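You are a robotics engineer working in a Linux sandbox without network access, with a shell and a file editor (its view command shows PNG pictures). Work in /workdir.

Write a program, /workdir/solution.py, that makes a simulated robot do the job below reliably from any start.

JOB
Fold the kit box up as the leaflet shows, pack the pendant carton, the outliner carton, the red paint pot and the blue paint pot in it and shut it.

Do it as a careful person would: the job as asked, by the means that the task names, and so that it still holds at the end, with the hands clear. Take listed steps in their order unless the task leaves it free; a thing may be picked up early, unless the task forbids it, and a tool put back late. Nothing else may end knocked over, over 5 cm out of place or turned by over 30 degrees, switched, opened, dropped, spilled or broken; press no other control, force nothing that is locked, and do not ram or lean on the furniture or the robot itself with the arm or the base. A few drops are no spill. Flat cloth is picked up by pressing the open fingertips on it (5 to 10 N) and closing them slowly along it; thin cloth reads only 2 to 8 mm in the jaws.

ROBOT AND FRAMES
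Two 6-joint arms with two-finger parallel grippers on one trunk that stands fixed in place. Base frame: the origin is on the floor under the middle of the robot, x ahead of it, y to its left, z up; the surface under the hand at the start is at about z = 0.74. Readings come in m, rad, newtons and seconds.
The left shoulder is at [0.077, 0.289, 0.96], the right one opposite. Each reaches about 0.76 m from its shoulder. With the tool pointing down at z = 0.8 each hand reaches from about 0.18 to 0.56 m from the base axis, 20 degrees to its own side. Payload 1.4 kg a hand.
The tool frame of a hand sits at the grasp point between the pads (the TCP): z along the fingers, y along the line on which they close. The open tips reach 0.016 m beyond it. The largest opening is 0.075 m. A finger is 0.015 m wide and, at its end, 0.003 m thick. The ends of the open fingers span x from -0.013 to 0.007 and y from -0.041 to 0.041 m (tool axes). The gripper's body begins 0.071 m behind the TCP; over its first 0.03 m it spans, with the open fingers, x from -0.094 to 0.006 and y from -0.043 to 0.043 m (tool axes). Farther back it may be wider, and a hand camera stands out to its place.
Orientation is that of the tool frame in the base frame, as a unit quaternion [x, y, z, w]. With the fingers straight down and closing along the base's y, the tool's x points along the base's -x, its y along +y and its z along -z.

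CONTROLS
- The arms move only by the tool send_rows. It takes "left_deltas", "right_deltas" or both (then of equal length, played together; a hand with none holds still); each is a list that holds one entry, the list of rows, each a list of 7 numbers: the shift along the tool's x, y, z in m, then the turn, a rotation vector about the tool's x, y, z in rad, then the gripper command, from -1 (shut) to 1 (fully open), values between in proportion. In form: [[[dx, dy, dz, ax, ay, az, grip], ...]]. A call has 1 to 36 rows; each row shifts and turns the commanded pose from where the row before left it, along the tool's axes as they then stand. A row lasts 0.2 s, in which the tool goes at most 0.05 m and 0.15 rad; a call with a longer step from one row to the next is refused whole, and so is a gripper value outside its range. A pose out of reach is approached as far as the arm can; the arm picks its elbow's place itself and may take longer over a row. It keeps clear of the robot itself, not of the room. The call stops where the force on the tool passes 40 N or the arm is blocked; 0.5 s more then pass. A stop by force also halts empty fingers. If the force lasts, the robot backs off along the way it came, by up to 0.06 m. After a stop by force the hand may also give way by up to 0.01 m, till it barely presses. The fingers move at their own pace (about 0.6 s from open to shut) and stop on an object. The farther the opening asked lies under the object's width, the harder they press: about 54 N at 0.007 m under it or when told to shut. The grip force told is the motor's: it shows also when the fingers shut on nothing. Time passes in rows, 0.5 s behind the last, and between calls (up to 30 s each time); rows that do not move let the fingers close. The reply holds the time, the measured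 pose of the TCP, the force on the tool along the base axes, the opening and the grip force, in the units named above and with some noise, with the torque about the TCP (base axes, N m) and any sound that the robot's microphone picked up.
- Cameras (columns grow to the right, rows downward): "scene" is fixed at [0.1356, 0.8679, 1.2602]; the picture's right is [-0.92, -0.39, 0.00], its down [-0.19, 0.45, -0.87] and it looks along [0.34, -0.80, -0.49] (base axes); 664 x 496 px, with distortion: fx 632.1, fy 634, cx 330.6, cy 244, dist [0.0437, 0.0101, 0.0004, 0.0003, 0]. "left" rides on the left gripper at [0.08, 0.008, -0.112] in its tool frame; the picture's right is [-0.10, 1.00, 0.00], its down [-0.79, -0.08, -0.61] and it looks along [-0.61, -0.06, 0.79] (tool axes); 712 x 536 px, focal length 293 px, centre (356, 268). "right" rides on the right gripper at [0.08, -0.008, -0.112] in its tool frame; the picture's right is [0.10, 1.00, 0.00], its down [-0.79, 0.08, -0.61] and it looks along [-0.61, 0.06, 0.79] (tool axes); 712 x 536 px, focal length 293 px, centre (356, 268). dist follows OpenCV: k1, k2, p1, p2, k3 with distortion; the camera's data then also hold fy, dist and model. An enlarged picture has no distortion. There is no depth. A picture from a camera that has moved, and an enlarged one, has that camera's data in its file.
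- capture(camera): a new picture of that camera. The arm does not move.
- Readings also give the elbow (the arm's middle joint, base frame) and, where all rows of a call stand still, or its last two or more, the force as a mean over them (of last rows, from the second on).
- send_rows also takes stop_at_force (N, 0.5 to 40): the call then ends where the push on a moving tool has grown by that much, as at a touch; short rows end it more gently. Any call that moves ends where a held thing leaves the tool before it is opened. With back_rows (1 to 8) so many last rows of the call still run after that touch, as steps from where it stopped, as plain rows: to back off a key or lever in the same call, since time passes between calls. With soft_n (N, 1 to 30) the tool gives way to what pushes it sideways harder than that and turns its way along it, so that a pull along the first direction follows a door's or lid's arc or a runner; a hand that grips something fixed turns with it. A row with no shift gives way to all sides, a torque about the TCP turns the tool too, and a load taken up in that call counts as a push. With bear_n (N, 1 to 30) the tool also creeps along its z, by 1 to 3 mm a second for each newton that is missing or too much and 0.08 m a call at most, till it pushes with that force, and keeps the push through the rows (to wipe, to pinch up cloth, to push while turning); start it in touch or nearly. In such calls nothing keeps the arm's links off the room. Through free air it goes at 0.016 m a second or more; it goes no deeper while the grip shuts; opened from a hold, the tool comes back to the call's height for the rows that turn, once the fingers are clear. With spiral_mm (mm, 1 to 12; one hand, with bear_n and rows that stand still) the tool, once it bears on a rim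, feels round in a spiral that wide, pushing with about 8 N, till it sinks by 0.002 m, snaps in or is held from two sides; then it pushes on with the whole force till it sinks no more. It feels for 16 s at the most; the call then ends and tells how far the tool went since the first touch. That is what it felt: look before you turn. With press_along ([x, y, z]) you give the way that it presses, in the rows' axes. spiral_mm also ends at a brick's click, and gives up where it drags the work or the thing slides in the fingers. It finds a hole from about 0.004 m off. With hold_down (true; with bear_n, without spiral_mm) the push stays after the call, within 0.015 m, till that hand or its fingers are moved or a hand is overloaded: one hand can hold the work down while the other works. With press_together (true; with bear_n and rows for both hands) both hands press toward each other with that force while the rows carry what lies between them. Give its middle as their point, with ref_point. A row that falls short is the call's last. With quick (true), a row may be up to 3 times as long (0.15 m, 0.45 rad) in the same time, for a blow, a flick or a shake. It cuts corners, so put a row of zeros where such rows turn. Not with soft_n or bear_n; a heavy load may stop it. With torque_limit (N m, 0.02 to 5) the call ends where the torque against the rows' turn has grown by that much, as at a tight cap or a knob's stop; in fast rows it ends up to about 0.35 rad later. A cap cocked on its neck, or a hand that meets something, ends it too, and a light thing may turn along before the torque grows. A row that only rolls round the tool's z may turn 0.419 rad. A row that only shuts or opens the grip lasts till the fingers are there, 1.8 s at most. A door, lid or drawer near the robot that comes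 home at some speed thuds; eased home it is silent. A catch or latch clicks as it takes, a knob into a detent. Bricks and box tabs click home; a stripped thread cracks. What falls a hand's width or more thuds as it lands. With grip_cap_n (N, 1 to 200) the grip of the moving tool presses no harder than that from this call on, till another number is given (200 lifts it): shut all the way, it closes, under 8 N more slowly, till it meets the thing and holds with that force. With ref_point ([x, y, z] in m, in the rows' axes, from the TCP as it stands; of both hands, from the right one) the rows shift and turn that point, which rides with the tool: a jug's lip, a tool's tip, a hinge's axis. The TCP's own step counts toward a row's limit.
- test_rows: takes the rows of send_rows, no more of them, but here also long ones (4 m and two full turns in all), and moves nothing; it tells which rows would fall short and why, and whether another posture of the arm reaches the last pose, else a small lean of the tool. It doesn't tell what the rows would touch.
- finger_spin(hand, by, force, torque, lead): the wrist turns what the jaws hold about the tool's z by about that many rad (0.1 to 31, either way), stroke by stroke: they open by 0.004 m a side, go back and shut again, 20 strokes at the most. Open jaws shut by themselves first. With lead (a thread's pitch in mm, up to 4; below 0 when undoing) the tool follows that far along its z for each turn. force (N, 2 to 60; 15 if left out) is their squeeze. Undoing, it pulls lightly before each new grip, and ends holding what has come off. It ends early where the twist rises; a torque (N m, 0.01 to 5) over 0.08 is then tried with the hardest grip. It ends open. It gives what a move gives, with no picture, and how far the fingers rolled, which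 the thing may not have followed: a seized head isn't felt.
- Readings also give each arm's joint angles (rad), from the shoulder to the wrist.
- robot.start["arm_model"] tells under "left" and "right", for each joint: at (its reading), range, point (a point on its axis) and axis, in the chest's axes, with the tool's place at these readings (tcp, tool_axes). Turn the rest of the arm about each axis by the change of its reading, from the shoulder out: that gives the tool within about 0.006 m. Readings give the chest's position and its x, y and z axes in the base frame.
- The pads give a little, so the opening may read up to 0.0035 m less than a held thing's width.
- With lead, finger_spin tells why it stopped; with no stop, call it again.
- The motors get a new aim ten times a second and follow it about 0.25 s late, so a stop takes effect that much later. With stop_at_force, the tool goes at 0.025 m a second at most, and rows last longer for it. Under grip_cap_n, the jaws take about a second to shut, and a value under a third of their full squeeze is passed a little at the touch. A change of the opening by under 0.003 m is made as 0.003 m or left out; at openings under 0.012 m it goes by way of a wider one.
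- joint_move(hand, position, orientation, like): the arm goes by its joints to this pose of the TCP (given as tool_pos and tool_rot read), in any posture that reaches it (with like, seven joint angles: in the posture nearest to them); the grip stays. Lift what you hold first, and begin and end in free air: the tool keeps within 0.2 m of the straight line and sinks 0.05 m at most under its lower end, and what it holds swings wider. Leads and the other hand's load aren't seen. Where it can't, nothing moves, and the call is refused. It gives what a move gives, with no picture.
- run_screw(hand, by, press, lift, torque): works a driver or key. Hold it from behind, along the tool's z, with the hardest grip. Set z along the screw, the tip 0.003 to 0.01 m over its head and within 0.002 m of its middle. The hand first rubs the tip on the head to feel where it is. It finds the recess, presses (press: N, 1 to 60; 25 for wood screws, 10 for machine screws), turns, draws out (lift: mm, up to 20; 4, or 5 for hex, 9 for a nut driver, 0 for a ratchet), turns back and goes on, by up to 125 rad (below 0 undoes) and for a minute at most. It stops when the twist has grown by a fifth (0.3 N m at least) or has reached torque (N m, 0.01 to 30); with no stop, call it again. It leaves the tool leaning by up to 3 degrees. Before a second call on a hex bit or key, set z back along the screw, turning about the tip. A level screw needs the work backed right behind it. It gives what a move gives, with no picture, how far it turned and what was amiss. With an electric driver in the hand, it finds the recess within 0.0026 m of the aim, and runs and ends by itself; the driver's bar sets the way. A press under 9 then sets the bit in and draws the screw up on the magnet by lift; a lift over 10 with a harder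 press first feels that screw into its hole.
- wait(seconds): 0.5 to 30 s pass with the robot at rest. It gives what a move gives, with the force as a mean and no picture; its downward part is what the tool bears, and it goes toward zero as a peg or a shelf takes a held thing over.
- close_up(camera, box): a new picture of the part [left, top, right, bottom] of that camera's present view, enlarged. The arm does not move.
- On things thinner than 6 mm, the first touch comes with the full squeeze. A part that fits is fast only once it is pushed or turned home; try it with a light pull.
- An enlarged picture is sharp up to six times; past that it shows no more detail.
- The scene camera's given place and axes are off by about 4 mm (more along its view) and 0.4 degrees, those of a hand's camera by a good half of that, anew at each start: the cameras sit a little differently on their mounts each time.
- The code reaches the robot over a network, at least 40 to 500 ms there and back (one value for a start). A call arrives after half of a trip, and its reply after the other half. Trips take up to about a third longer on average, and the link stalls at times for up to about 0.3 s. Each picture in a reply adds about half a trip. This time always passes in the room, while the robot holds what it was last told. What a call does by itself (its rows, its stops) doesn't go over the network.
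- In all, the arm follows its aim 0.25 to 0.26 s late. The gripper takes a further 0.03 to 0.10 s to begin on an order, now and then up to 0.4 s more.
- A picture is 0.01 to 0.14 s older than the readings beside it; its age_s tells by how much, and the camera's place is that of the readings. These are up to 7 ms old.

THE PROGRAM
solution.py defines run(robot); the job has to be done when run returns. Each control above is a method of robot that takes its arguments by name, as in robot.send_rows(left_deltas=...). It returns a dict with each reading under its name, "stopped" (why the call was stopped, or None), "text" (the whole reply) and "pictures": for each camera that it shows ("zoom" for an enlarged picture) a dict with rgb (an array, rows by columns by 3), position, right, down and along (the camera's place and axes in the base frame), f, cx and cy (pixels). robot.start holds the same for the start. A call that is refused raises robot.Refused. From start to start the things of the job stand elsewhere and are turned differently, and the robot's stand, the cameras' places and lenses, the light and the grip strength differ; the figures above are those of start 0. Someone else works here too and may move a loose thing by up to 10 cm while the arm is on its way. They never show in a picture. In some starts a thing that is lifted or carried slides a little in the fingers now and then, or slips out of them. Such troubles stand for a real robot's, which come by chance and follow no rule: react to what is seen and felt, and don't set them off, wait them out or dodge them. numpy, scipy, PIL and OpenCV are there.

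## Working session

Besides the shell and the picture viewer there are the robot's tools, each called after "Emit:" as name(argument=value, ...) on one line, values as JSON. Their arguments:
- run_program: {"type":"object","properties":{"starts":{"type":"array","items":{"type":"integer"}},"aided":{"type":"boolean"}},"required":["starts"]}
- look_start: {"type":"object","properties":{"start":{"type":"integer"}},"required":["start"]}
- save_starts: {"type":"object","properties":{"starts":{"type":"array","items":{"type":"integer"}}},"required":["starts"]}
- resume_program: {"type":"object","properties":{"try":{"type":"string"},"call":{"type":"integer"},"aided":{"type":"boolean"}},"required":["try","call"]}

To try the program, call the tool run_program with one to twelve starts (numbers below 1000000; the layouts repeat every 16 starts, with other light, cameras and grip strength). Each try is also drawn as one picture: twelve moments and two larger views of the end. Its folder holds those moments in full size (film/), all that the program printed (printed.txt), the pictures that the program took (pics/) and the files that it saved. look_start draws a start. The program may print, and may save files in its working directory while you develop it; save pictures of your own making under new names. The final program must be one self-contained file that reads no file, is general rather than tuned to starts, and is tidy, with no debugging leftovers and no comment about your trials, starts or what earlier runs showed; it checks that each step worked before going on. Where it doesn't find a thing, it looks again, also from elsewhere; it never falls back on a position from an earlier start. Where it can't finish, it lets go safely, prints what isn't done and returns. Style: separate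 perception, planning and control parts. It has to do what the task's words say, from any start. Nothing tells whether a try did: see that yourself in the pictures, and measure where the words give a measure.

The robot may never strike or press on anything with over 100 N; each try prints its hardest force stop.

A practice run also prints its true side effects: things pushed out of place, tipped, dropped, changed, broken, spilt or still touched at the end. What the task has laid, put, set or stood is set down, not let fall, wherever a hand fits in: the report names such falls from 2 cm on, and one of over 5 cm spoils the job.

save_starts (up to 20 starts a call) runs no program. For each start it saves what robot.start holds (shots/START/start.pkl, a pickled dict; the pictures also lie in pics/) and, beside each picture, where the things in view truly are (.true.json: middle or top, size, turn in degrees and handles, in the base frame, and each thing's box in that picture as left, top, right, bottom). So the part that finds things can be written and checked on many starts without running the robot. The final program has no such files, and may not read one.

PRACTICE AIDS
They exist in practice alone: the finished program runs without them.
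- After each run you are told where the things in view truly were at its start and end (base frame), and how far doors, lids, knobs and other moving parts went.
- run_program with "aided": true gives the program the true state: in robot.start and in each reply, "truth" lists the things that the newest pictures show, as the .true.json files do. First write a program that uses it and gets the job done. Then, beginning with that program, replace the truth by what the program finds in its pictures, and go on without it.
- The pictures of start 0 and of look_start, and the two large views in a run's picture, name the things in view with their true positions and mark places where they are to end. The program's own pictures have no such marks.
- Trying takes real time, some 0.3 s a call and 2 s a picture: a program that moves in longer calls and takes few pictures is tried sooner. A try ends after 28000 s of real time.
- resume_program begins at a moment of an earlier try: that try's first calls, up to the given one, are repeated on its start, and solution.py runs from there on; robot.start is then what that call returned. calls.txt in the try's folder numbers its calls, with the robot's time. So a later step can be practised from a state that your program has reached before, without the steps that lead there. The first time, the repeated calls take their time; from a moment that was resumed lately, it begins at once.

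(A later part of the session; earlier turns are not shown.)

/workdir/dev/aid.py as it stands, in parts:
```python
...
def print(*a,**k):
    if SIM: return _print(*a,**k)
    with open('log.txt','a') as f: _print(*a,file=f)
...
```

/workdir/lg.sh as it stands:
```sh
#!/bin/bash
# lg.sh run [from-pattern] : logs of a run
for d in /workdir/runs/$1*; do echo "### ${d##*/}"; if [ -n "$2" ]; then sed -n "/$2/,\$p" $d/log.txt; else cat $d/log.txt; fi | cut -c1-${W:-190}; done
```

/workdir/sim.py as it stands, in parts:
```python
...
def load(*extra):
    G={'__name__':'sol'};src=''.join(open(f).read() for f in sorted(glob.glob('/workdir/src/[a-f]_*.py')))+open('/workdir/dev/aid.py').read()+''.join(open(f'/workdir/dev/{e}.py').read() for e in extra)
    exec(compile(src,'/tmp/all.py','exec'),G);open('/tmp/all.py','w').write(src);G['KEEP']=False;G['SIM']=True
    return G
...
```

Emit:
run_program(starts=[0,1,3,6,9,14], aided=true)

```text
start 0: the program ran to its end; ended at 312 s after 147 calls; force stops 1, the hardest at 40 N; side effects: none; picture: runs/048_start0/film.png
truly, at the start (base frame, m): kit box middle [0.39, 0.134, 0.741], turned -17.0 degrees; pendant carton middle [0.564, -0.222, 0.75], turned -150.0 degrees; kit box inside top [0.391, 0.136, 0.743], turned -17.0 degrees; outliner carton middle [0.446, -0.129, 0.75], turned -173.0 degrees; red paint pot middle [0.59, -0.005, 0.752], turned 13.0 degrees; blue paint pot middle [0.33, -0.154, 0.752], turned -10.0 degrees; kit box left side middle [0.292, 0.164, 0.741], turned to -0.0 degrees (shut 90.0, open 0.0); kit box left front ear middle [0.261, 0.061, 0.741], turned to -0.0 degrees (shut 90.0, open 0.0); kit box front wall middle [0.359, 0.031, 0.741], turned to -0.0 degrees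 (shut 90.0, open 0.0); kit box wall top middle [0.35, 0.002, 0.741], turned to -0.0 degrees (shut 90.0, open 0.0); kit box inner wall middle [0.342, -0.026, 0.741], turned to -0.0 degrees (shut 90.0, open 0.0); kit box left back ear middle [0.323, 0.267, 0.741], turned to 0.0 degrees (shut 90.0, open 0.0); kit box back wall middle [0.422, 0.238, 0.741], turned to -0.0 degrees (shut 90.0, open 0.0); kit box right side middle [0.489, 0.104, 0.741], turned to -0.0 degrees (shut 90.0, open 0.0); kit box right front ear middle [0.458, 0.002, 0.741], turned to -0.0 degrees (shut 90.0, open 0.0); kit box right back ear middle [0.52, 0.207, 0.741], turned to 0.0 degrees (shut 90.0, open 0.0)
truly, at the end (base frame, m): kit box middle [0.51, 0.058, 0.741], turned -8.0 degrees; pendant carton middle [0.564, -0.222, 0.75], turned -150.0 degrees; kit box inside top [0.51, 0.06, 0.743], turned -8.0 degrees; outliner carton middle [0.448, -0.145, 0.75], turned 173.0 degrees; red paint pot middle [0.648, -0.022, 0.752], turned 20.0 degrees; blue paint pot middle [0.33, -0.154, 0.752], turned -10.0 degrees; kit box left lid wing middle [0.447, 0.283, 0.742], turned to 0.0 degrees (shut 90.0, open 0.0); kit box left back ear middle [0.422, 0.179, 0.742], turned to 1.2 degrees (shut 90.0, open 0.0); kit box lid middle [0.538, 0.268, 0.742], turned to -0.0 degrees (shut 90.0, open 0.0); kit box left side middle [0.408, 0.072, 0.742], turned to 0.0 degrees (shut 90.0, open 0.0); kit box lid flap middle [0.552, 0.365, 0.741], turned to 0.0 degrees (shut 90.0, open 0.0); kit box back wall middle [0.524, 0.166, 0.742], turned to 0.0 degrees (shut 90.0, open 0.0); kit box inner wall middle [0.487, -0.108, 0.742], turned to 0.0 degrees (shut 90.0, open 0.0); kit box left front ear middle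 [0.393, -0.034, 0.742], turned to 0.6 degrees (shut 90.0, open 0.0); kit box wall top middle [0.491, -0.079, 0.742], turned to 0.1 degrees (shut 90.0, open 0.0); kit box front wall middle [0.495, -0.049, 0.742], turned to 0.0 degrees (shut 90.0, open 0.0)
truly, parts that move: kit box left side turns from 90 (shut) to 0 (open) degrees: -0 at the start, -0.2 to 0.3 on the way, 0 at the end; kit box left front ear turns from 90 (shut) to 0 (open) degrees: -0 at the start, -0 to 0.6 on the way, 0.6 at the end; kit box front wall turns from 90 (shut) to 0 (open) degrees: -0 at the start, -0 to 0.3 on the way, 0 at the end; kit box wall top turns from 90 (shut) to 0 (open) degrees: -0 at the start, -0 to 0.1 on the way, 0.1 at the end; kit box inner wall turns from 90 (shut) to 0 (open) degrees: -0 at the start, -0 to -0 on the way, 0 at the end; kit box left back ear turns from 90 (shut) to 0 (open) degrees: 0 at the start, 0 to 1.3 on the way, 1.2 at the end; kit box back wall turns from 90 (shut) to 0 (open) degrees: -0 at the start, -0 to 0.1 on the way, 0 at the end; kit box right side turns from 90 (shut) to 0 (open) degrees: -0 at the start, -0 to 0.1 on the way, 0.1 at the end

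start 1: the program ran to its end; ended at 744 s after 298 calls; force stops 0; side effects: none; picture: runs/048_start1/film.png
truly, at the start (base frame, m): kit box middle [0.444, -0.022, 0.741], turned 3.0 degrees; pendant carton middle [0.312, -0.241, 0.75], turned 121.0 degrees; kit box inside top [0.444, -0.02, 0.743], turned 3.0 degrees; outliner carton middle [0.489, -0.314, 0.75], turned 147.0 degrees; red paint pot middle [0.315, -0.37, 0.752], turned -9.0 degrees; blue paint pot middle [0.598, -0.253, 0.752], turned -165.0 degrees; kit box left side middle [0.341, -0.027, 0.741], turned to -0.0 degrees (shut 90.0, open 0.0); kit box left back ear middle [0.336, 0.08, 0.741], turned to 0.0 degrees (shut 90.0, open 0.0); kit box left front ear middle [0.347, -0.135, 0.741], turned to -0.0 degrees (shut 90.0, open 0.0); kit box back wall middle [0.438, 0.086, 0.741], turned to -0.0 degrees (shut 90.0, open 0.0); kit box left lid wing middle [0.341, 0.188, 0.741], turned to 0.0 degrees (shut 90.0, open 0.0); kit box inner wall middle [0.453, -0.189, 0.741], turned to -0.0 degrees (shut 90.0, open 0.0); kit box wall top middle [0.451, -0.16, 0.741], turned to -0.0 degrees (shut 90.0, open 0.0); kit box front wall middle [0.45, -0.13, 0.741], turned to -0.0 degrees (shut 90.0, open 0.0); kit box lid middle [0.433, 0.189, 0.741], turned to 0.0 degrees (shut 90.0, open 0.0); kit box right side middle [0.547, -0.017, 0.741], turned to -0.0 degrees (shut 90.0, open 0.0)
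truly, at the end (base frame, m): kit box middle [0.352, 0.023, 0.742], turned 1.0 degrees; pendant carton middle [0.312, -0.241, 0.75], turned 121.0 degrees; kit box inside top [0.352, 0.025, 0.743], turned 1.0 degrees; outliner carton middle [0.489, -0.314, 0.75], turned 147.0 degrees; red paint pot middle [0.315, -0.37, 0.752], turned -9.0 degrees; blue paint pot middle [0.598, -0.253, 0.752], turned -165.0 degrees; kit box left lid wing middle [0.255, 0.236, 0.742], turned to 0.0 degrees (shut 90.0, open 0.0); kit box lid flap middle [0.345, 0.333, 0.741], turned to 0.0 degrees (shut 90.0, open 0.0); kit box lid middle [0.347, 0.234, 0.741], turned to 0.1 degrees (shut 90.0, open 0.0); kit box left back ear middle [0.269, 0.129, 0.768], turned to -0.1 degrees (shut 90.0, open 0.0); kit box inner wall middle [0.355, -0.129, 0.765], turned to 63.6 degrees (shut 90.0, open 0.0); kit box right lid wing middle [0.44, 0.24, 0.742], turned to 0.0 degrees (shut 90.0, open 0.0); kit box left front ear middle [0.274, -0.086, 0.768], turned to -0.1 degrees (shut 90.0, open 0.0); kit box back wall middle [0.35, 0.132, 0.742], turned to -0.1 degrees (shut 90.0, open 0.0); kit box wall top middle [0.355, -0.115, 0.742], turned to 1.4 degrees (shut 90.0, open 0.0); kit box right back ear middle [0.43, 0.133, 0.768], turned to -0.2 degrees (shut 90.0, open 0.0)
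truly, parts that move: kit box left side turns from 90 (shut) to 0 (open) degrees: -0 at the start, -0 to 138.1 on the way, 81.3 at the end; kit box left back ear turns from 90 (shut) to 0 (open) degrees: 0 at the start, -7.1 to 0 on the way, -0.1 at the end; kit box left front ear turns from 90 (shut) to 0 (open) degrees: -0 at the start, -7.1 to -0 on the way, -0.1 at the end; kit box back wall turns from 90 (shut) to 0 (open) degrees: -0 at the start, -0.4 to 0.3 on the way, -0.1 at the end; kit box left lid wing turns from 90 (shut) to 0 (open) degrees: 0 at the start, 0 to 0 on the way, 0 at the end; kit box inner wall turns from 90 (shut) to 0 (open) degrees: -0 at the start, -0.1 to 109.5 on the way, 63.6 at the end; kit box wall top turns from 90 (shut) to 0 (open) degrees: -0 at the start, -0.8 to 10.6 on the way, 1.4 at the end; kit box front wall turns from 90 (shut) to 0 (open) degrees: -0 at the start, -0.2 to 1 on the way, 0 at the end

start 3: the program ran to its end; ended at 918 s after 381 calls; force stops 2, the hardest at 40 N; side effects: none; picture: runs/048_start3/film.png
truly, at the start (base frame, m): kit box middle [0.476, 0.111, 0.741], turned 11.0 degrees; pendant carton middle [0.465, -0.229, 0.75], turned 135.0 degrees; kit box inside top [0.475, 0.112, 0.743], turned 11.0 degrees; outliner carton middle [0.503, -0.137, 0.75], turned 15.0 degrees; red paint pot middle [0.488, -0.309, 0.752], turned -92.0 degrees; blue paint pot middle [0.64, -0.234, 0.752], turned -90.0 degrees; kit box left side middle [0.374, 0.092, 0.741], turned to -0.0 degrees (shut 90.0, open 0.0); kit box left front ear middle [0.394, -0.014, 0.741], turned to -0.0 degrees (shut 90.0, open 0.0); kit box left back ear middle [0.354, 0.197, 0.741], turned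 to 0.0 degrees (shut 90.0, open 0.0); kit box front wall middle [0.496, 0.004, 0.741], turned to -0.0 degrees (shut 90.0, open 0.0); kit box wall top middle [0.501, -0.025, 0.741], turned to -0.0 degrees (shut 90.0, open 0.0); kit box inner wall middle [0.507, -0.054, 0.741], turned to -0.0 degrees (shut 90.0, open 0.0); kit box back wall middle [0.455, 0.217, 0.741], turned to -0.0 degrees (shut 90.0, open 0.0); kit box left lid wing middle [0.345, 0.304, 0.741], turned to 0.0 degrees (shut 90.0, open 0.0); kit box right side middle [0.577, 0.13, 0.741], turned to -0.0 degrees (shut 90.0, open 0.0); kit box lid middle [0.436, 0.318, 0.741], turned to 0.0 degrees (shut 90.0, open 0.0)
truly, at the end (base frame, m): kit box middle [0.337, 0.016, 0.742], turned 3.0 degrees; pendant carton middle [0.465, -0.229, 0.75], turned 135.0 degrees; kit box inside top [0.337, 0.018, 0.743], turned 3.0 degrees; outliner carton middle [0.371, -0.309, 0.75], turned 10.0 degrees; red paint pot middle [0.488, -0.309, 0.752], turned -92.0 degrees; blue paint pot middle [0.64, -0.234, 0.752], turned -90.0 degrees; kit box lid flap middle [0.322, 0.325, 0.742], turned to 0.0 degrees (shut 90.0, open 0.0); kit box left lid wing middle [0.234, 0.225, 0.742], turned to 0.0 degrees (shut 90.0, open 0.0); kit box lid middle [0.327, 0.227, 0.741], turned to 0.0 degrees (shut 90.0, open 0.0); kit box left back ear middle [0.25, 0.119, 0.767], turned to -0.2 degrees (shut 90.0, open 0.0); kit box right lid wing middle [0.419, 0.235, 0.742], turned to 0.1 degrees (shut 90.0, open 0.0); kit box inner wall middle [0.345, -0.133, 0.767], turned to 72.2 degrees (shut 90.0, open 0.0); kit box left front ear middle [0.261, -0.096, 0.767], turned to -0.2 degrees (shut 90.0, open 0.0); kit box back wall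 middle [0.332, 0.124, 0.742], turned to -0.1 degrees (shut 90.0, open 0.0); kit box wall top middle [0.345, -0.122, 0.742], turned to 1.4 degrees (shut 90.0, open 0.0); kit box right back ear middle [0.416, 0.127, 0.767], turned to -0.5 degrees (shut 90.0, open 0.0)
truly, parts that move: kit box left side turns from 90 (shut) to 0 (open) degrees: -0 at the start, -0 to 134.3 on the way, 78.3 at the end; kit box left front ear turns from 90 (shut) to 0 (open) degrees: -0 at the start, -0.3 to -0 on the way, -0.2 at the end; kit box left back ear turns from 90 (shut) to 0 (open) degrees: 0 at the start, -0.3 to 0.1 on the way, -0.2 at the end; kit box front wall turns from 90 (shut) to 0 (open) degrees: -0 at the start, -0.3 to 0.9 on the way, 0 at the end; kit box wall top turns from 90 (shut) to 0 (open) degrees: -0 at the start, -0.6 to 11.2 on the way, 1.4 at the end; kit box inner wall turns from 90 (shut) to 0 (open) degrees: -0 at the start, -0.1 to 126.3 on the way, 72.2 at the end; kit box back wall turns from 90 (shut) to 0 (open) degrees: -0 at the start, -0.1 to 0.3 on the way, -0.1 at the end; kit box left lid wing turns from 90 (shut) to 0 (open) degrees: 0 at the start, 0 to 0 on the way, 0 at the end

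start 6: the program ran to its end; ended at 640 s after 296 calls; force stops 1, the hardest at 40 N; side effects: none; picture: runs/048_start6/film.png
truly, at the start (base frame, m): kit box middle [0.419, 0.052, 0.741], turned 30.0 degrees; pendant carton middle [0.592, -0.243, 0.75], turned -132.0 degrees; kit box inside top [0.418, 0.054, 0.743], turned 30.0 degrees; outliner carton middle [0.389, -0.195, 0.75], turned -139.0 degrees; red paint pot middle [0.241, -0.331, 0.752], turned 29.0 degrees; blue paint pot middle [0.491, -0.184, 0.752], turned -90.0 degrees; kit box left back ear middle [0.275, 0.093, 0.741], turned to 0.0 degrees (shut 90.0, open 0.0); kit box left side middle [0.329, 0.0, 0.741], turned to -0.0 degrees (shut 90.0, open 0.0); kit box back wall middle [0.364, 0.146, 0.741], turned to -0.0 degrees (shut 90.0, open 0.0); kit box left lid wing middle [0.231, 0.191, 0.741], turned to 0.0 degrees (shut 90.0, open 0.0); kit box left front ear middle [0.383, -0.093, 0.741], turned to -0.0 degrees (shut 90.0, open 0.0); kit box lid middle [0.312, 0.235, 0.741], turned to -0.0 degrees (shut 90.0, open 0.0); kit box front wall middle [0.473, -0.041, 0.741], turned to -0.0 degrees (shut 90.0, open 0.0); kit box right back ear middle [0.454, 0.197, 0.741], turned to 0.0 degrees (shut 90.0, open 0.0); kit box inner wall middle [0.503, -0.093, 0.741], turned to -0.0 degrees (shut 90.0, open 0.0); kit box right side middle [0.508, 0.104, 0.741], turned to -0.0 degrees (shut 90.0, open 0.0)
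truly, at the end (base frame, m): kit box middle [0.431, 0.062, 0.742], turned 32.0 degrees; pendant carton middle [0.592, -0.243, 0.75], turned -132.0 degrees; kit box inside top [0.43, 0.063, 0.743], turned 32.0 degrees; outliner carton middle [0.389, -0.195, 0.75], turned -139.0 degrees; red paint pot middle [0.241, -0.331, 0.752], turned 29.0 degrees; blue paint pot middle [0.491, -0.184, 0.752], turned -90.0 degrees; kit box lid flap middle [0.27, 0.326, 0.741], turned to -0.0 degrees (shut 90.0, open 0.0); kit box lid middle [0.321, 0.242, 0.741], turned to 0.0 degrees (shut 90.0, open 0.0); kit box left lid wing middle [0.24, 0.196, 0.742], turned to 0.0 degrees (shut 90.0, open 0.0); kit box right lid wing middle [0.398, 0.293, 0.742], turned to 0.0 degrees (shut 90.0, open 0.0); kit box left back ear middle [0.305, 0.11, 0.767], turned to -1.0 degrees (shut 90.0, open 0.0); kit box right back ear middle [0.444, 0.195, 0.768], turned to -0.4 degrees (shut 90.0, open 0.0); kit box back wall middle [0.375, 0.154, 0.742], turned to -0.0 degrees (shut 90.0, open 0.0); kit box left front ear middle [0.418, -0.073, 0.767], turned to -0.9 degrees (shut 90.0, open 0.0); kit box left side middle [0.362, 0.019, 0.768], turned to 79.0 degrees (shut 90.0, open 0.0); kit box right side middle [0.5, 0.104, 0.768], turned to 81.5 degrees (shut 90.0, open 0.0)
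truly, parts that move: kit box left back ear turns from 90 (shut) to 0 (open) degrees: 0 at the start, -2.4 to 0.1 on the way, -1 at the end; kit box left side turns from 90 (shut) to 0 (open) degrees: -0 at the start, -0 to 135.6 on the way, 79 at the end; kit box back wall turns from 90 (shut) to 0 (open) degrees: -0 at the start, -0 to 0.5 on the way, -0 at the end; kit box left lid wing turns from 90 (shut) to 0 (open) degrees: 0 at the start, 0 to 0 on the way, 0 at the end; kit box left front ear turns from 90 (shut) to 0 (open) degrees: -0 at the start, -2.4 to -0 on the way, -0.9 at the end; kit box lid turns from 90 (shut) to 0 (open) degrees: -0 at the start, -0.6 to -0 on the way, 0 at the end; kit box front wall turns from 90 (shut) to 0 (open) degrees: -0 at the start, -0.3 to 0.8 on the way, -0 at the end; kit box right back ear turns from 90 (shut) to 0 (open) degrees: 0 at the start, -5.9 to 0.1 on the way, -0.4 at the end

start 9: the program ran to its end; ended at 763 s after 362 calls; force stops 0; side effects: none; picture: runs/048_start9/film.png
truly, at the start (base frame, m): kit box middle [0.352, 0.036, 0.741], turned 2.0 degrees; pendant carton middle [0.513, -0.124, 0.75], turned -108.0 degrees; kit box inside top [0.352, 0.038, 0.743], turned 2.0 degrees; outliner carton middle [0.46, -0.248, 0.75], turned 120.0 degrees; red paint pot middle [0.482, -0.34, 0.752], turned 46.0 degrees; blue paint pot middle [0.301, -0.224, 0.752], turned -71.0 degrees; kit box left side middle [0.249, 0.033, 0.741], turned to -0.0 degrees (shut 90.0, open 0.0); kit box left front ear middle [0.252, -0.075, 0.741], turned to -0.0 degrees (shut 90.0, open 0.0); kit box front wall middle [0.355, -0.072, 0.741], turned to -0.0 degrees (shut 90.0, open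 0.0); kit box left back ear middle [0.246, 0.14, 0.741], turned to 0.0 degrees (shut 90.0, open 0.0); kit box back wall middle [0.348, 0.144, 0.741], turned to -0.0 degrees (shut 90.0, open 0.0); kit box wall top middle [0.356, -0.102, 0.741], turned to -0.0 degrees (shut 90.0, open 0.0); kit box inner wall middle [0.357, -0.132, 0.741], turned to -0.0 degrees (shut 90.0, open 0.0); kit box right side middle [0.455, 0.039, 0.741], turned to -0.0 degrees (shut 90.0, open 0.0); kit box right front ear middle [0.458, -0.068, 0.741], turned to -0.0 degrees (shut 90.0, open 0.0); kit box right back ear middle [0.451, 0.147, 0.741], turned to 0.0 degrees (shut 90.0, open 0.0)
truly, at the end (base frame, m): kit box middle [0.365, 0.03, 0.742], turned -12.0 degrees; pendant carton middle [0.513, -0.124, 0.75], turned -108.0 degrees; kit box inside top [0.366, 0.032, 0.743], turned -12.0 degrees; outliner carton middle [0.46, -0.248, 0.75], turned 120.0 degrees; red paint pot middle [0.482, -0.34, 0.752], turned 46.0 degrees; blue paint pot middle [0.301, -0.224, 0.752], turned -71.0 degrees; kit box left lid wing middle [0.318, 0.259, 0.742], turned to 0.1 degrees (shut 90.0, open 0.0); kit box left back ear middle [0.307, 0.152, 0.768], turned to -4.7 degrees (shut 90.0, open 0.0); kit box lid flap middle [0.427, 0.334, 0.741], turned to 0.0 degrees (shut 90.0, open 0.0); kit box lid middle [0.408, 0.237, 0.741], turned to 0.0 degrees (shut 90.0, open 0.0); kit box inner wall middle [0.334, -0.124, 0.763], turned to 52.3 degrees (shut 90.0, open 0.0); kit box back wall middle [0.387, 0.136, 0.742], turned to -0.0 degrees (shut 90.0, open 0.0); kit box wall top middle [0.338, -0.105, 0.742], turned to 1.4 degrees (shut 90.0, open 0.0); kit box left front ear middle [0.264,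 -0.059, 0.768], turned to -4.7 degrees (shut 90.0, open 0.0); kit box left side middle [0.288, 0.046, 0.768], turned to 84.6 degrees (shut 90.0, open 0.0); kit box front wall middle [0.344, -0.076, 0.742], turned to -0.0 degrees (shut 90.0, open 0.0)
truly, parts that move: kit box left side turns from 90 (shut) to 0 (open) degrees: -0 at the start, -0 to 142.5 on the way, 84.6 at the end; kit box left front ear turns from 90 (shut) to 0 (open) degrees: -0 at the start, -17.6 to 0.5 on the way, -4.7 at the end; kit box front wall turns from 90 (shut) to 0 (open) degrees: -0 at the start, -0.4 to 0.9 on the way, -0 at the end; kit box left back ear turns from 90 (shut) to 0 (open) degrees: 0 at the start, -17.6 to 0.4 on the way, -4.7 at the end; kit box back wall turns from 90 (shut) to 0 (open) degrees: -0 at the start, -0.1 to 0.5 on the way, -0 at the end; kit box wall top turns from 90 (shut) to 0 (open) degrees: -0 at the start, -2.4 to 10.6 on the way, 1.4 at the end; kit box inner wall turns from 90 (shut) to 0 (open) degrees: -0 at the start, -0.1 to 91.4 on the way, 52.3 at the end; kit box right side turns from 90 (shut) to 0 (open) degrees: -0 at the start, -0 to 137.7 on the way, 81.5 at the end

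start 14: the program ran to its end; ended at 260 s after 123 calls; force stops 1, the hardest at 40 N; side effects: none; picture: runs/048_start14/film.png
truly, at the start (base frame, m): kit box middle [0.343, 0.113, 0.741], turned -29.0 degrees; pendant carton middle [0.319, -0.325, 0.75], turned 14.0 degrees; kit box inside top [0.344, 0.114, 0.743], turned -29.0 degrees; outliner carton middle [0.483, -0.174, 0.75], turned 30.0 degrees; red paint pot middle [0.24, -0.16, 0.752], turned -21.0 degrees; blue paint pot middle [0.243, -0.253, 0.752], turned -8.0 degrees; kit box front wall middle [0.29, 0.018, 0.741], turned to -0.0 degrees (shut 90.0, open 0.0); kit box wall top middle [0.275, -0.008, 0.741], turned to -0.0 degrees (shut 90.0, open 0.0); kit box left front ear middle [0.2, 0.069, 0.741], turned to -0.0 degrees (shut 90.0, open 0.0); kit box inner wall middle [0.261, -0.034, 0.741], turned to -0.0 degrees (shut 90.0, open 0.0); kit box left side middle [0.253, 0.163, 0.741], turned to -0.0 degrees (shut 90.0, open 0.0); kit box right front ear middle [0.38, -0.031, 0.741], turned to -0.0 degrees (shut 90.0, open 0.0); kit box right side middle [0.433, 0.062, 0.741], turned to -0.0 degrees (shut 90.0, open 0.0); kit box back wall middle [0.396, 0.207, 0.741], turned to -0.0 degrees (shut 90.0, open 0.0); kit box left back ear middle [0.306, 0.257, 0.741], turned to 0.0 degrees (shut 90.0, open 0.0); kit box right back ear middle [0.485, 0.156, 0.741], turned to 0.0 degrees (shut 90.0, open 0.0)
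truly, at the end (base frame, m): kit box middle [0.332, 0.123, 0.741], turned -31.0 degrees; pendant carton middle [0.319, -0.325, 0.75], turned 14.0 degrees; kit box inside top [0.333, 0.124, 0.743], turned -31.0 degrees; outliner carton middle [0.483, -0.174, 0.75], turned 30.0 degrees; red paint pot middle [0.24, -0.16, 0.752], turned -21.0 degrees; blue paint pot middle [0.243, -0.253, 0.752], turned -8.0 degrees; kit box left side middle [0.244, 0.176, 0.742], turned to 0.2 degrees (shut 90.0, open 0.0); kit box left back ear middle [0.3, 0.268, 0.742], turned to 0.2 degrees (shut 90.0, open 0.0); kit box left front ear middle [0.188, 0.085, 0.742], turned to 0.3 degrees (shut 90.0, open 0.0); kit box back wall middle [0.388, 0.215, 0.742], turned to 0.0 degrees (shut 90.0, open 0.0); kit box front wall middle [0.275, 0.03, 0.742], turned to 0.1 degrees (shut 90.0, open 0.0); kit box left lid wing middle [0.364, 0.354, 0.742], turned to 0.0 degrees (shut 90.0, open 0.0); kit box right side middle [0.402, 0.08, 0.768], turned to 77.8 degrees (shut 90.0, open 0.0); kit box wall top middle [0.26, 0.005, 0.742], turned to -0.1 degrees (shut 90.0, open 0.0); kit box right back ear middle [0.458, 0.172, 0.767], turned to -1.3 degrees (shut 90.0, open 0.0); kit box lid middle [0.442, 0.303, 0.742], turned to -0.0 degrees (shut 90.0, open 0.0)
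truly, parts that move: kit box front wall turns from 90 (shut) to 0 (open) degrees: -0 at the start, -0 to 0.5 on the way, 0.1 at the end; kit box wall top turns from 90 (shut) to 0 (open) degrees: -0 at the start, -0.1 to -0 on the way, -0.1 at the end; kit box left front ear turns from 90 (shut) to 0 (open) degrees: -0 at the start, -0 to 0.3 on the way, 0.3 at the end; kit box inner wall turns from 90 (shut) to 0 (open) degrees: -0 at the start, -0 to -0 on the way, -0 at the end; kit box left side turns from 90 (shut) to 0 (open) degrees: -0 at the start, -0 to 0.2 on the way, 0.2 at the end; kit box right front ear turns from 90 (shut) to 0 (open) degrees: -0 at the start, -1.3 to -0 on the way, -1.3 at the end; kit box right side turns from 90 (shut) to 0 (open) degrees: -0 at the start, -0 to 134.9 on the way, 77.8 at the end; kit box back wall turns from 90 (shut) to 0 (open) degrees: -0 at the start, -0 to 0.1 on the way, 0 at the end
```

```bash
cd /workdir; ./lg.sh 048_start0; ./lg.sh 048_start14; ./lg.sh 048_start6;  ./lg.sh 048_start3
```

```text
### 048_start0
table [ 240 -425] 0 pen[ 560 -228] out[ 446 -135] red[590  -9] blu[ 329 -153]
== lifting the side- (call 33, t 80, real 48)
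  lever left [-56 -25] -1 20 36 1.03
STOP 41 stopped in row 2 (left hand): the force on the tool passed its limit at 40 N (the readings
Trying again: the left arm did not get through: stopped in row 2 (left hand): the force on the tool passed its limit at 40 N (the readings are from after the stop); the commanded pose is now
    withdraw     -0/-0 i14: 75/0/22
  box [391 133] -17 [1 1] s-=0/0 | 98 100 100 - - 99 94 92 96 98 95 97[1] 98 97
  lever left [-56 -25] -1 10 36 1.03
    0/0 i14: 74/0/25 64/6/27 52/0/5 39/0/6 26/0/9
  box [425 117] -11 [-1  1] s-=1/0 | 100[1] 32 98 98
  lever left [-56   0] -1 10 30 0.96
    1/0 i14: 74/0/4 56/0/9 46/0/11
    11/0 i15: 74/0/4 58/0/6 46/0/6
  box [449 107] -8 [-2  3] s-=1/0 | 96[2] 97 99 98 98
  lever left [-56  50] -1 20 30 0.79
    1/0 i14: 75/0/20 61/0/19 51/0/17
    20/0 i17: 74/0/21 56/0/17 45/0/19
  box [487  76] -8 [-4  6] s-=1/-0 | 97[2] 91 29 99 98
  lever left [-56  50] 1 30 25 0.21
    1/-0 i14: 74/0/20 55/0/25 44/0/24
  box [505  63] -8 [-5  5] s-=2/0 | 96[3] 83 97 98
TROUBLE lifting the side- did not work
    withdraw     1/-0 i14: 74/0/20 55/0/25 44/0/24
end call 147 t 312
### 048_start14
table [ 190 -475] 0 pen[ 317 -324] out[ 482 -171] red[ 242 -159] blu[ 245 -252]
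== lifting the side+ (call 31, t 67, real 40)
  lever right [ 56 -50] 1 0 42 1.30
    -0/-0 i14: 75/0/26 66/11/22 65/8/22 51/0/22 39/0/26
    15/5 i16: 74/0/22 68/14/22 62/6/22 55/8/22 52/7/25
    27/25 i20: 74/0/22 65/5/21 57/7/22 51/6/26 45/10/25
  box [334 123] -31 [2 0] s+=39/38 | - - 94 95 94 96 98 98 97[0] 97 99 98 97 90
== folding the side+ (call 86, t 176, real 101)
  lever right [ 50 -50] 1 0 42 1.30
STOP 99 stopped in row 3 (right hand): the held thing left the tool; the commanded pose is now the
    39/38 i27: 74/0/21 66/0/22 55/0/22 45/0/21 34/0/26 24/0/28 14/0/21
  box [332 123] -31 [1 0] s+=78/78 | 96[1] 93 98
== lifting the side- (call 108, t 235, real 136)
  lever left [-56  25] -1 10 36 1.16
STOP 119 stopped in row 2 (left hand): the force on the tool passed its limit at 40 N (the readings
Trying again: the left arm did not get through: stopped in row 2 (left hand): the force on the tool passed its limit at 40 N (the readings are from after the stop); the commanded pose is now
    withdraw     -0/0 i14: 74/0/26
TROUBLE the left arm did not get through: row 10 (row 10: the arm would meet the robot's body; short by 0.002 m and 0.052 rad)
    withdraw     -0/0 i14: 74/0/26
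parking the left arm did not get through: row 1 (row 1: the arm would meet the robot's body; short by 0.016 m and 0.087 rad)
end call 123 t 260
### 048_start6
table [ 240 -525] 0 pen[ 593 -243] out[ 392 -195] red[ 245 -327] blu[ 491 -183]
== lifting the side- (call 32, t 66, real 42)
  lever left [-56  25] 1 0 42 1.30
    0/-0 i14: 74/0/21 68/9/21 68/6/26 65/10/26 61/6/25
    18/19 i17: 74/0/19 67/8/21 63/5/25 56/8/25 50/5/26
  box [423  58] 30 [-1  1] s-=35/35 | 99 - 100 98 99 99 95 97 95 98[1] 97 97 99 97
  lever left [-51  50] 1 0 42 1.30
    35/35 i24: 75/0/18 60/1/20 49/1/23
  box [424  60] 30 [-2  2] s-=35/35 | 97[1] 97 99 97
  lever left [-51  50] 1 0 42 1.30
    35/35 i24: 74/0/20 59/6/16 48/0/24 38/0/25 26/0/27
  box [422  59] 30 [-4  1] s-=72/70 | 98[1] 98 99 80
== folding the side- (call 108, t 230, real 133)
  lever left [-49  50] 1 0 42 1.30
STOP 125 stopped in row 3 (left hand): the held thing left the tool; the commanded pose is now the 
    72/70 i27: 54/0/23 40/0/24 37/0/26 29/0/25 26/0/26 20/0/27 14/2/22
  box [426  60] 30 [-2  0] s-=81/80 | 98[2] 97 99
== lifting the side+ (call 133, t 298, real 168)
  lever left [56 50] -1 10 42 1.22
    -0/0 i14: 74/0/27 66/6/23 59/12/22 58/9/23 45/0/23
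    7/8 i14: 74/0/27 62/12/22 61/7/24 58/10/23 54/8/23
    19/22 i17: 74/0/22 66/9/22 62/5/23 55/7/24 48/7/27
  box [430  61] 31 [-1 -2] s+=41/41 | 95[1] 99 96 99 95 99
== folding the side+ (call 184, t 404, real 223)
  lever left [50 50] -1 10 42 1.26
    40/41 i27: 74/0/22 65/0/23 55/0/23 45/0/25 34/0/24 26/0/25 15/5/29
  box [429  61] 31 [-1 -2] s+=82/82 | 96[1] 99 95
== lifting the inner (call 206, t 459, real 254)
  lever right [ -12 -130] 1 20 42 0.99
STOP 218 stopped in row 2 (right hand): the force on the tool passed its limit at 40 N (the reading
Trying again: the right arm did not get through: stopped in row 2 (right hand): the force on the tool passed its limit at 40 N (the readings are from after the stop); the commanded pose is n
    withdraw     0/-0 i4: 64/0/28
  box [430  63] 31 [-1 -1] inner=1/0 | 92[1] 96 98
  lever right [ -12 -130] 1 10 30 0.96
    1/0 i4: 63/0/26 54/5/25 53/8/25 53/7/28 52/11/28
    13/12 i18: 74/0/23 65/14/23 62/6/23 59/8/27 55/8/26
    22/21 i18: 74/0/23 63/13/23 58/9/23 54/9/25 50/8/27
    31/31 i18: 70/0/23 57/3/21 46/0/23 32/0/26 22/0/27
  box [430  61] 31 [-1 -1] inner=58/57 | 98[2] 97 99 94 92 96 98
== folding the back ear+ (call 295, t 634, real 345)
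    withdraw     31/31 i18: 70/0/23 57/3/21 46/0/23 32/0/26 22/0/27
end call 296 t 639
### 048_start3
table [ 290 -525] 0 pen[ 467 -228] out[ 503 -132] red[ 488 -306] blu[ 641 -234]
== lifting the side- (call 32, t 78, real 47)
  lever left [-56   0] 1 10 30 0.96
    -0/-0 i14: 75/0/22 62/5/22 60/9/26 57/10/26 53/8/26
    14/17 i15: 75/0/22 68/14/25 65/5/26 61/5/26 55/7/26
    29/29 i20: 74/0/21 66/8/25 55/4/24 45/0/26 34/0/26
  box [470 112] 11 [-5  1] s-=62/58 | - 100 99 98 88 97 98 94 99[2] 97 98 98 96 83
== folding the side- (call 84, t 193, real 115)
  lever left [-50   0] 1 10 30 0.96
    61/58 i27: 61/0/24 51/0/25 41/0/25 34/0/25 28/0/25 22/1/26 16/2/28
  box [469 113] 11 [-6  2] s-=84/80 | 99[2] 76 76
== lifting the side+ (call 107, t 259, real 150)
  carry outl right 0.97 [ 503 -132] (10 -0,-0) -> [ 370 -300  740] (10 -0,-0)
    seen (array([0, 4]), np.int64(4)) w43.5 true [ 0 -5  0] 0
    seen (array([1, 5]), np.int64(0)) w27.4 true [ 2 -3 -1] 0
    seen (array([1, 0]), np.int64(0)) w35.6 true [ 1 -9  0] 0
  slide left 1.00 [-80   0  32] by [-99 -58]
  box [376  41] 1 [-2  3] s-=81/80 | 95[0] 95 84
  lever left [56 50] -1 10 30 0.75
    -0/0 i14: 75/0/24 64/6/20 59/9/21 46/0/20 34/0/22
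    13/1 i15: 74/0/22 65/13/21 62/9/22 59/9/23 56/8/22
  box [363  38] 2 [-1  3] s+=15/16 | 96[3] 91 95 97 97
  lever left [55 25] -1 10 30 0.95
    15/16 i16: 74/0/19 66/8/22 63/10/22 59/9/21 53/7/20
    22/25 i18: 74/0/18 62/10/22 58/9/20 54/6/21 49/8/21
    33/33 i23: 74/0/17 61/7/22 49/0/21 35/0/22 25/0/22
  box [341  34] 2 [1 3] s+=63/62 | 98[1] 97 98 90 98 90
== folding the side+ (call 230, t 553, real 301)
  lever left [50 50] -1 20 42 1.14
    63/62 i27: 60/0/20 49/0/21 42/0/23 35/0/22 27/0/21 20/0/22 15/4/27
  box [339  35] 3 [1 4] s+=74/74 | 90[1] 97 90
== lifting the inner (call 255, t 630, real 340)
  lever right [ -12 -130] 1 10 42 1.26
    0/-0 i4: 63/0/22 54/6/27 43/0/24 32/0/25 20/0/25
  box [340  30] 3 [2 4] inner=0/1 | 99[2] 96 96 98
  lever right [ -12 -130] 1 10 42 1.26
STOP 288 stopped in row 2 (right hand): the force on the tool passed its limit at 40 N (the reading
Trying again: the right arm did not get through: stopped in row 2 (right hand): the force on the tool passed its limit at 40 N (the readings are from after the stop); the commanded pose is n
    withdraw     0/1 i4: 64/0/22
  box [340  28] 3 [2 4] inner=-0/1 | 98[1] 95 98
  lever right [ -12 -130] 1 10 42 1.26
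STOP 304 stopped in row 2 (right hand): the force on the tool passed its limit at 40 N (the reading
Trying again: the right arm did not get through: stopped in row 2 (right hand): the force on the tool passed its limit at 40 N (the readings are from after the stop); the commanded pose is n
    withdraw     -0/1 i4: 63/0/25
  box [339  27] 3 [1 4] inner=1/1 | 98[2] 96 98
  lever right [ -12 -130] 1 10 42 1.26
    1/1 i4: 63/0/23 56/6/29 44/0/26 32/0/25 20/0/26
  box [340  21] 3 [2 3] inner=1/1 | 98[1] 96 96 98
  lever right [ -12 -130] 1 10 42 1.26
    1/1 i4: 64/0/24 52/6/29 51/10/28 51/9/27 50/6/27
    12/13 i18: 74/0/19 64/13/26 61/6/28 55/7/26 51/5/28
    33/33 i18: 70/0/18 52/2/25 39/0/27 25/0/27 13/0/27
  box [339  18] 3 [2 2] inner=143/72 | 98[1] 97 97 98 96 76
== folding the back ear+ (call 379, t 908, real 491)
    withdraw     33/33 i18: 70/0/18 52/2/25 39/0/27 25/0/27 13/0/27
end call 381 t 917
```

```bash
cd /workdir; sed -n 36,75p runs/048_start0/calls.txt | cut -c1-200; ./lg.sh 048_start1 | tail -n +3 | cut -c1-120 | grep -v "^  box"; ./lg.sh 048_start9 | tail -n +3| cut -c1-120| grep -v "^  box"
```

```text
36 85.6 s send_rows
37 87.0 s send_rows
38 88.8 s send_rows
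39 91.0 s send_rows
40 92.3 s send_rows
41 93.8 s send_rows
42 95.2 s send_rows
43 97.5 s send_rows
44 102.0 s send_rows
45 102.3 s capture
46 108.2 s send_rows
47 108.4 s capture
48 114.3 s send_rows
49 119.1 s send_rows
50 119.3 s capture
51 120.7 s send_rows
52 122.0 s send_rows
53 123.8 s send_rows
54 126.0 s send_rows
55 127.4 s send_rows
56 128.5 s send_rows
57 130.6 s send_rows
58 132.7 s send_rows
59 134.2 s send_rows
60 142.0 s wait
61 144.8 s send_rows
62 148.2 s send_rows
63 148.5 s capture
64 153.7 s send_rows
65 153.9 s capture
66 158.7 s send_rows
67 158.9 s capture
68 163.7 s send_rows
69 168.4 s send_rows
70 168.7 s capture
71 170.1 s send_rows
72 171.5 s send_rows
73 172.6 s send_rows
74 173.8 s send_rows
75 175.0 s send_rows
== lifting the side- (call 31, t 72, real 41)
  lever right [-56 -50] -1 -20 30 0.86
    0/-0 i14: 74/0/23 67/7/26 56/0/26 45/0/26 33/0/27
  lever right [-56 -50] -1 -20 30 0.92
    1/1 i14: 75/0/22 62/6/23 58/10/27 57/5/28 56/5/29
    16/19 i16: 74/0/15 67/13/25 64/12/26 60/10/26 56/9/26
    31/33 i22: 74/0/17 66/7/25 56/5/25 44/0/26 32/0/27
== folding the side- (call 98, t 237, real 130)
  lever right [-49 -50] -1 -20 30 0.84
    61/61 i27: 61/0/27 51/0/26 44/0/26 36/0/27 29/0/27 22/2/27 16/7/27
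== lifting the side+ (call 120, t 307, real 167)
  slide left 1.00 [-77   0  33] by [-65  62]
  lever left [56 50] -1 10 30 0.80
    -0/0 i14: 74/0/25 63/10/20 63/9/22 60/10/21 46/0/21
    5/8 i14: 74/0/27 58/12/21 57/8/22 55/11/22 54/6/22
    22/21 i18: 73/0/21 66/11/22 62/10/22 58/8/22 54/6/22
    33/33 i23: 73/0/20 60/4/21 48/0/22 35/0/23 24/0/23
== folding the side+ (call 199, t 497, real 260)
  lever left [50 50] -1 10 30 0.93
    65/64 i27: 60/0/21 46/0/22 39/0/22 35/0/22 29/0/23 22/3/22 19/5/23
== lifting the inner (call 224, t 570, real 295)
  lever right [   0 -130] 1 20 42 1.13
    0/-0 i4: 64/0/23 53/6/25 42/0/27 30/0/26 18/0/27
  lever right [   0 -130] 1 20 42 1.20
    -0/1 i4: 64/0/23 53/5/19 52/8/26 51/8/26 49/10/26
    12/15 i18: 75/0/18 68/11/25 64/12/26 60/8/26 50/4/26
    32/32 i18: 71/0/17 60/4/23 48/0/25 35/0/26 24/0/27
== folding the back ear+ (call 297, t 739, real 388)
    withdraw     32/32 i18: 71/0/17 60/4/23 48/0/25 35/0/26 24/0/27
end call 298 t 744
### 048_start14
table [ 190 -475] 0 pen[ 317 -324] out[ 482 -171] red[ 242 -159] blu[ 245 -252]
== lifting the side+ (call 31, t 67, real 40)
  lever right [ 56 -50] 1 0 42 1.30
    -0/-0 i14: 75/0/26 66/11/22 65/8/22 51/0/22 39/0/26
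    15/5 i16: 74/0/22 68/14/22 62/6/22 55/8/22 52/7/25
    27/25 i20: 74/0/22 65/5/21 57/7/22 51/6/26 45/10/25
== folding the side+ (call 86, t 176, real 101)
  lever right [ 50 -50] 1 0 42 1.30
STOP 99 stopped in row 3 (right hand): the held thing left the tool; the commanded pose is now the
    39/38 i27: 74/0/21 66/0/22 55/0/22 45/0/21 34/0/26 24/0/28 14/0/21
== lifting the side- (call 108, t 235, real 136)
  lever left [-56  25] -1 10 36 1.16
STOP 119 stopped in row 2 (left hand): the force on the tool passed its limit at 40 N (the readings
Trying again: the left arm did not get through: stopped in row 2 (left hand): the force on the tool passed its limit at 
    withdraw     -0/0 i14: 74/0/26
TROUBLE the left arm did not get through: row 10 (row 10: the arm would meet the robot's body; short by 0.002 m and 0.05
    withdraw     -0/0 i14: 74/0/26
parking the left arm did not get through: row 1 (row 1: the arm would meet the robot's body; short by 0.016 m and 0.087 
end call 123 t 260
== lifting the side+ (call 32, t 64, real 42)
  lever left [56 25] -1 10 36 1.04
    -0/-0 i14: 74/0/25 66/6/19 55/0/21 43/0/21 30/0/21
    14/0 i16: 74/0/20 62/11/20 62/8/22 59/10/22 48/0/21
  lever left [55 25] -1 10 36 1.15
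    14/15 i16: 75/0/20 65/13/21 60/11/22 56/8/20 50/7/20
    28/26 i20: 74/0/22 63/9/22 59/8/22 52/4/22 47/8/22
== folding the side+ (call 110, t 226, real 132)
  lever left [51  0] -1 10 42 1.20
    37/36 i27: 74/0/22 67/10/19 56/2/19 45/0/22 34/0/21 26/0/23 14/7/27
== lifting the side- (call 136, t 298, real 167)
  slide left 0.95 [80 45 32] by [ 58 -13]
  lever right [-56   0] -1 -20 42 1.18
    1/0 i14: 75/0/21 69/6/27 57/0/26 45/0/25 33/0/26
  lever right [-56  25] -1 -20 42 1.13
    -0/0 i14: 75/0/21 69/7/27 68/10/27 66/9/26 64/8/26
    18/21 i17: 75/0/18 69/13/23 65/10/25 57/9/25 50/7/27
== folding the side- (call 208, t 445, real 241)
  lever right [-50 -25] -1 -20 42 1.21
    42/42 i27: 74/0/19 65/0/27 56/0/26 45/0/27 34/0/27 26/0/27 16/10/28
== lifting the inner (call 230, t 500, real 272)
  lever right [ -12 -130] 1 10 36 0.93
    0/-0 i4: 62/0/21 52/6/24 39/0/25 27/0/25 14/0/26
  lever right [ -12 -130] 1 10 36 0.90
    0/1 i4: 62/0/22 52/2/25 41/0/25 29/0/25 16/0/25
  lever right [ -12 -130] 1 10 36 0.89
    1/1 i4: 64/0/23 55/7/26 42/0/26 30/0/24 18/0/25
  lever right [ -12 -130] 1 10 36 0.88
    1/1 i4: 63/0/23 52/5/26 46/20/25 34/0/26 22/0/26
  lever right [ -12 -130] 1 10 36 0.85
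    2/1 i4: 62/0/22 50/5/21 46/6/27 46/7/27 46/6/27
    10/12 i18: 75/0/19 66/14/24 64/10/24 62/5/26 58/4/26
    33/30 i18: 71/0/17 59/14/24 53/9/25 41/0/24 30/0/27
== folding the back ear+ (call 360, t 754, real 416)
    withdraw     33/30 i18: 71/0/17 59/14/24 53/9/25 41/0/24 30/0/27
end call 362 t 762
```

View /workdir/runs/048_start0/film.png

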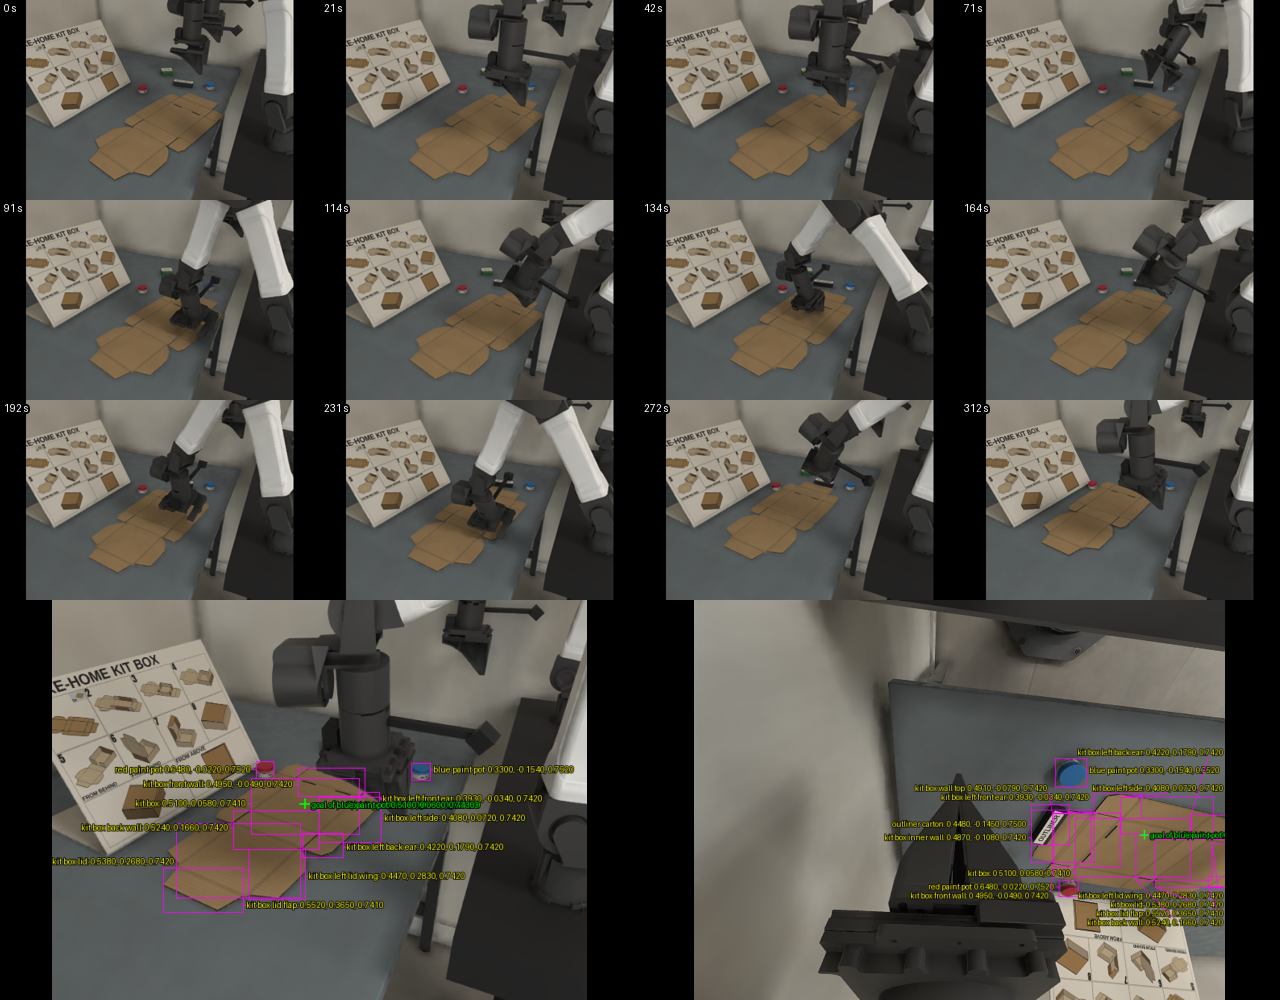

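```bash
cd /workdir; python3 - <<'E'
import pickle,numpy as np
np.set_printoptions(precision=1,suppress=True,linewidth=200)
for r in ('048_start3','048_start6','048_start14','048_start9'):
    D=pickle.load(open(f'runs/{r}/data.pkl','rb'))
    for k,m in D['marks'].items():
        print(r,k[:22],*[(h[0],np.round(v['sag']*1e3),np.round((v['command']-np.array(m['readings'][h+'_joint angles'])[[0,1,3,4,5,6]])*1e3)) for h,v in m['hands'].items() if h=='right'])
E
grep -rh "stopped in row" runs/0[0-4]*/printed.txt | cut -c1-420 | sort | uniq -c | sort -rn | awk 'length>200' | head -5
```

```text
048_start3 lifting the side- ('r', array([ 1.,  2.,  2.,  1.,  0., -1.]), array([ -6.,  -6.,   5.,  12., -13.,   7.]))
048_start3 folding the side- ('r', array([ 3.,  1.,  5., -1.,  2., -1.]), array([ -2.,  28., -33.,  -6., -20.,  14.]))
048_start3 lifting the side+ ('r', array([ 3.,  1.,  3.,  1.,  1., -0.]), array([-4., -1., -3.,  6., 12., -8.]))
048_start3 folding the side+ ('r', array([ 4., -2.,  6.,  2., -1.,  2.]), array([ -1.,  29., -30.,  13.,  -5., -18.]))
048_start3 lifting the inner ('r', array([ 5., -4.,  7.,  2., -1.,  2.]), array([ -4.,  29., -28.,  13.,  -9., -20.]))
048_start3 folding the back ear+ ('r', array([-0., -0., 10., -6., -1., -1.]), array([ -3., -10.,  -4.,   1.,  -9.,   9.]))
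048_start6 lifting the side- ('r', array([ 3.,  3.,  5., -0.,  2.,  5.]), array([ -9.,  -9., -19.,   9.,   7., -16.]))
048_start6 folding the side- ('r', array([3., 1., 1., 3., 2., 4.]), array([  4.,  15.,  13., -19.,   9., -19.]))
048_start6 lifting the side+ ('r', array([2., 2., 3., 3., 1., 2.]), array([ -3., -13., -10.,   7.,  -8.,   8.]))
048_start6 folding the side+ ('r', array([2., 2., 3., 3., 1., 2.]), array([ -3., -13., -10.,   7.,  -8.,   8.]))
048_start6 lifting the inner ('r', array([2., 2., 3., 3., 1., 2.]), array([ -3., -13., -10.,   7.,  -8.,   8.]))
048_start6 folding the back ear+ ('r', array([ 4., 13.,  5.,  6., -0.,  3.]), array([-17., -30.,  15.,  -9.,  -5.,  -1.]))
048_start14 lifting the side+ ('r', array([ 0.,  1.,  3.,  0.,  1., -0.]), array([ -5.,  -7.,   7.,   9.,  11., -12.]))
048_start14 folding the side+ ('r', array([ 3.,  1.,  3.,  0., -2.,  0.]), array([  1.,  21., -17.,  13.,  22., -12.]))
048_start14 lifting the side- ('r', array([-2.,  4.,  9., -6., -6., -1.]), array([ 12., -37.,  -8.,  37.,   5.,  29.]))
048_start9 lifting the side+ ('r', array([-0.,  2.,  3.,  1., -1., -1.]), array([ -9., -10., -18.,   7.,  10., -11.]))
048_start9 folding the side+ ('r', array([ 1.,  2.,  4., -1.,  0.,  1.]), array([  6.,  16., -21.,  -6., -12., -20.]))
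048_start9 lifting the side- ('r', array([ 2.,  1.,  4., -1.,  1.,  2.]), array([  2.,  23., -23., -10., -14., -23.]))
048_start9 folding the side- ('r', array([ 3.,  7., -3.,  3.,  1.,  1.]), array([-10., -20.,  11.,  -9.,   5.,   7.]))
048_start9 lifting the inner ('r', array([ 2.,  7., -2.,  1.,  2.,  1.]), array([ -7., -25.,  -9.,  11., -15.,   9.]))
048_start9 folding the back ear+ ('r', array([-1., 10., -6.,  1.,  1., -1.]), array([  4., -23.,  18., -13.,  -2.,   1.]))
      1 Trying again: the right arm did not get through: stopped in row 4 (right hand): the force on the tool passed its limit at 40 N (the readings are from after the stop); the commanded pose is now the measured one
      1 Trying again: the left arm did not get through: stopped in row 4 (left hand): the force on the tool passed its limit at 40 N (the readings are from after the stop); the commanded pose is now the measured one
      1 STOP stopped in row 8 (left hand): the force on the tool passed its limit at 40 N (the readings are from after the stop); the commanded pose is now the measured one ['row 8 (row 8: the arm would meet the other arm; short by 0.008 m and 0.017 rad)']
```

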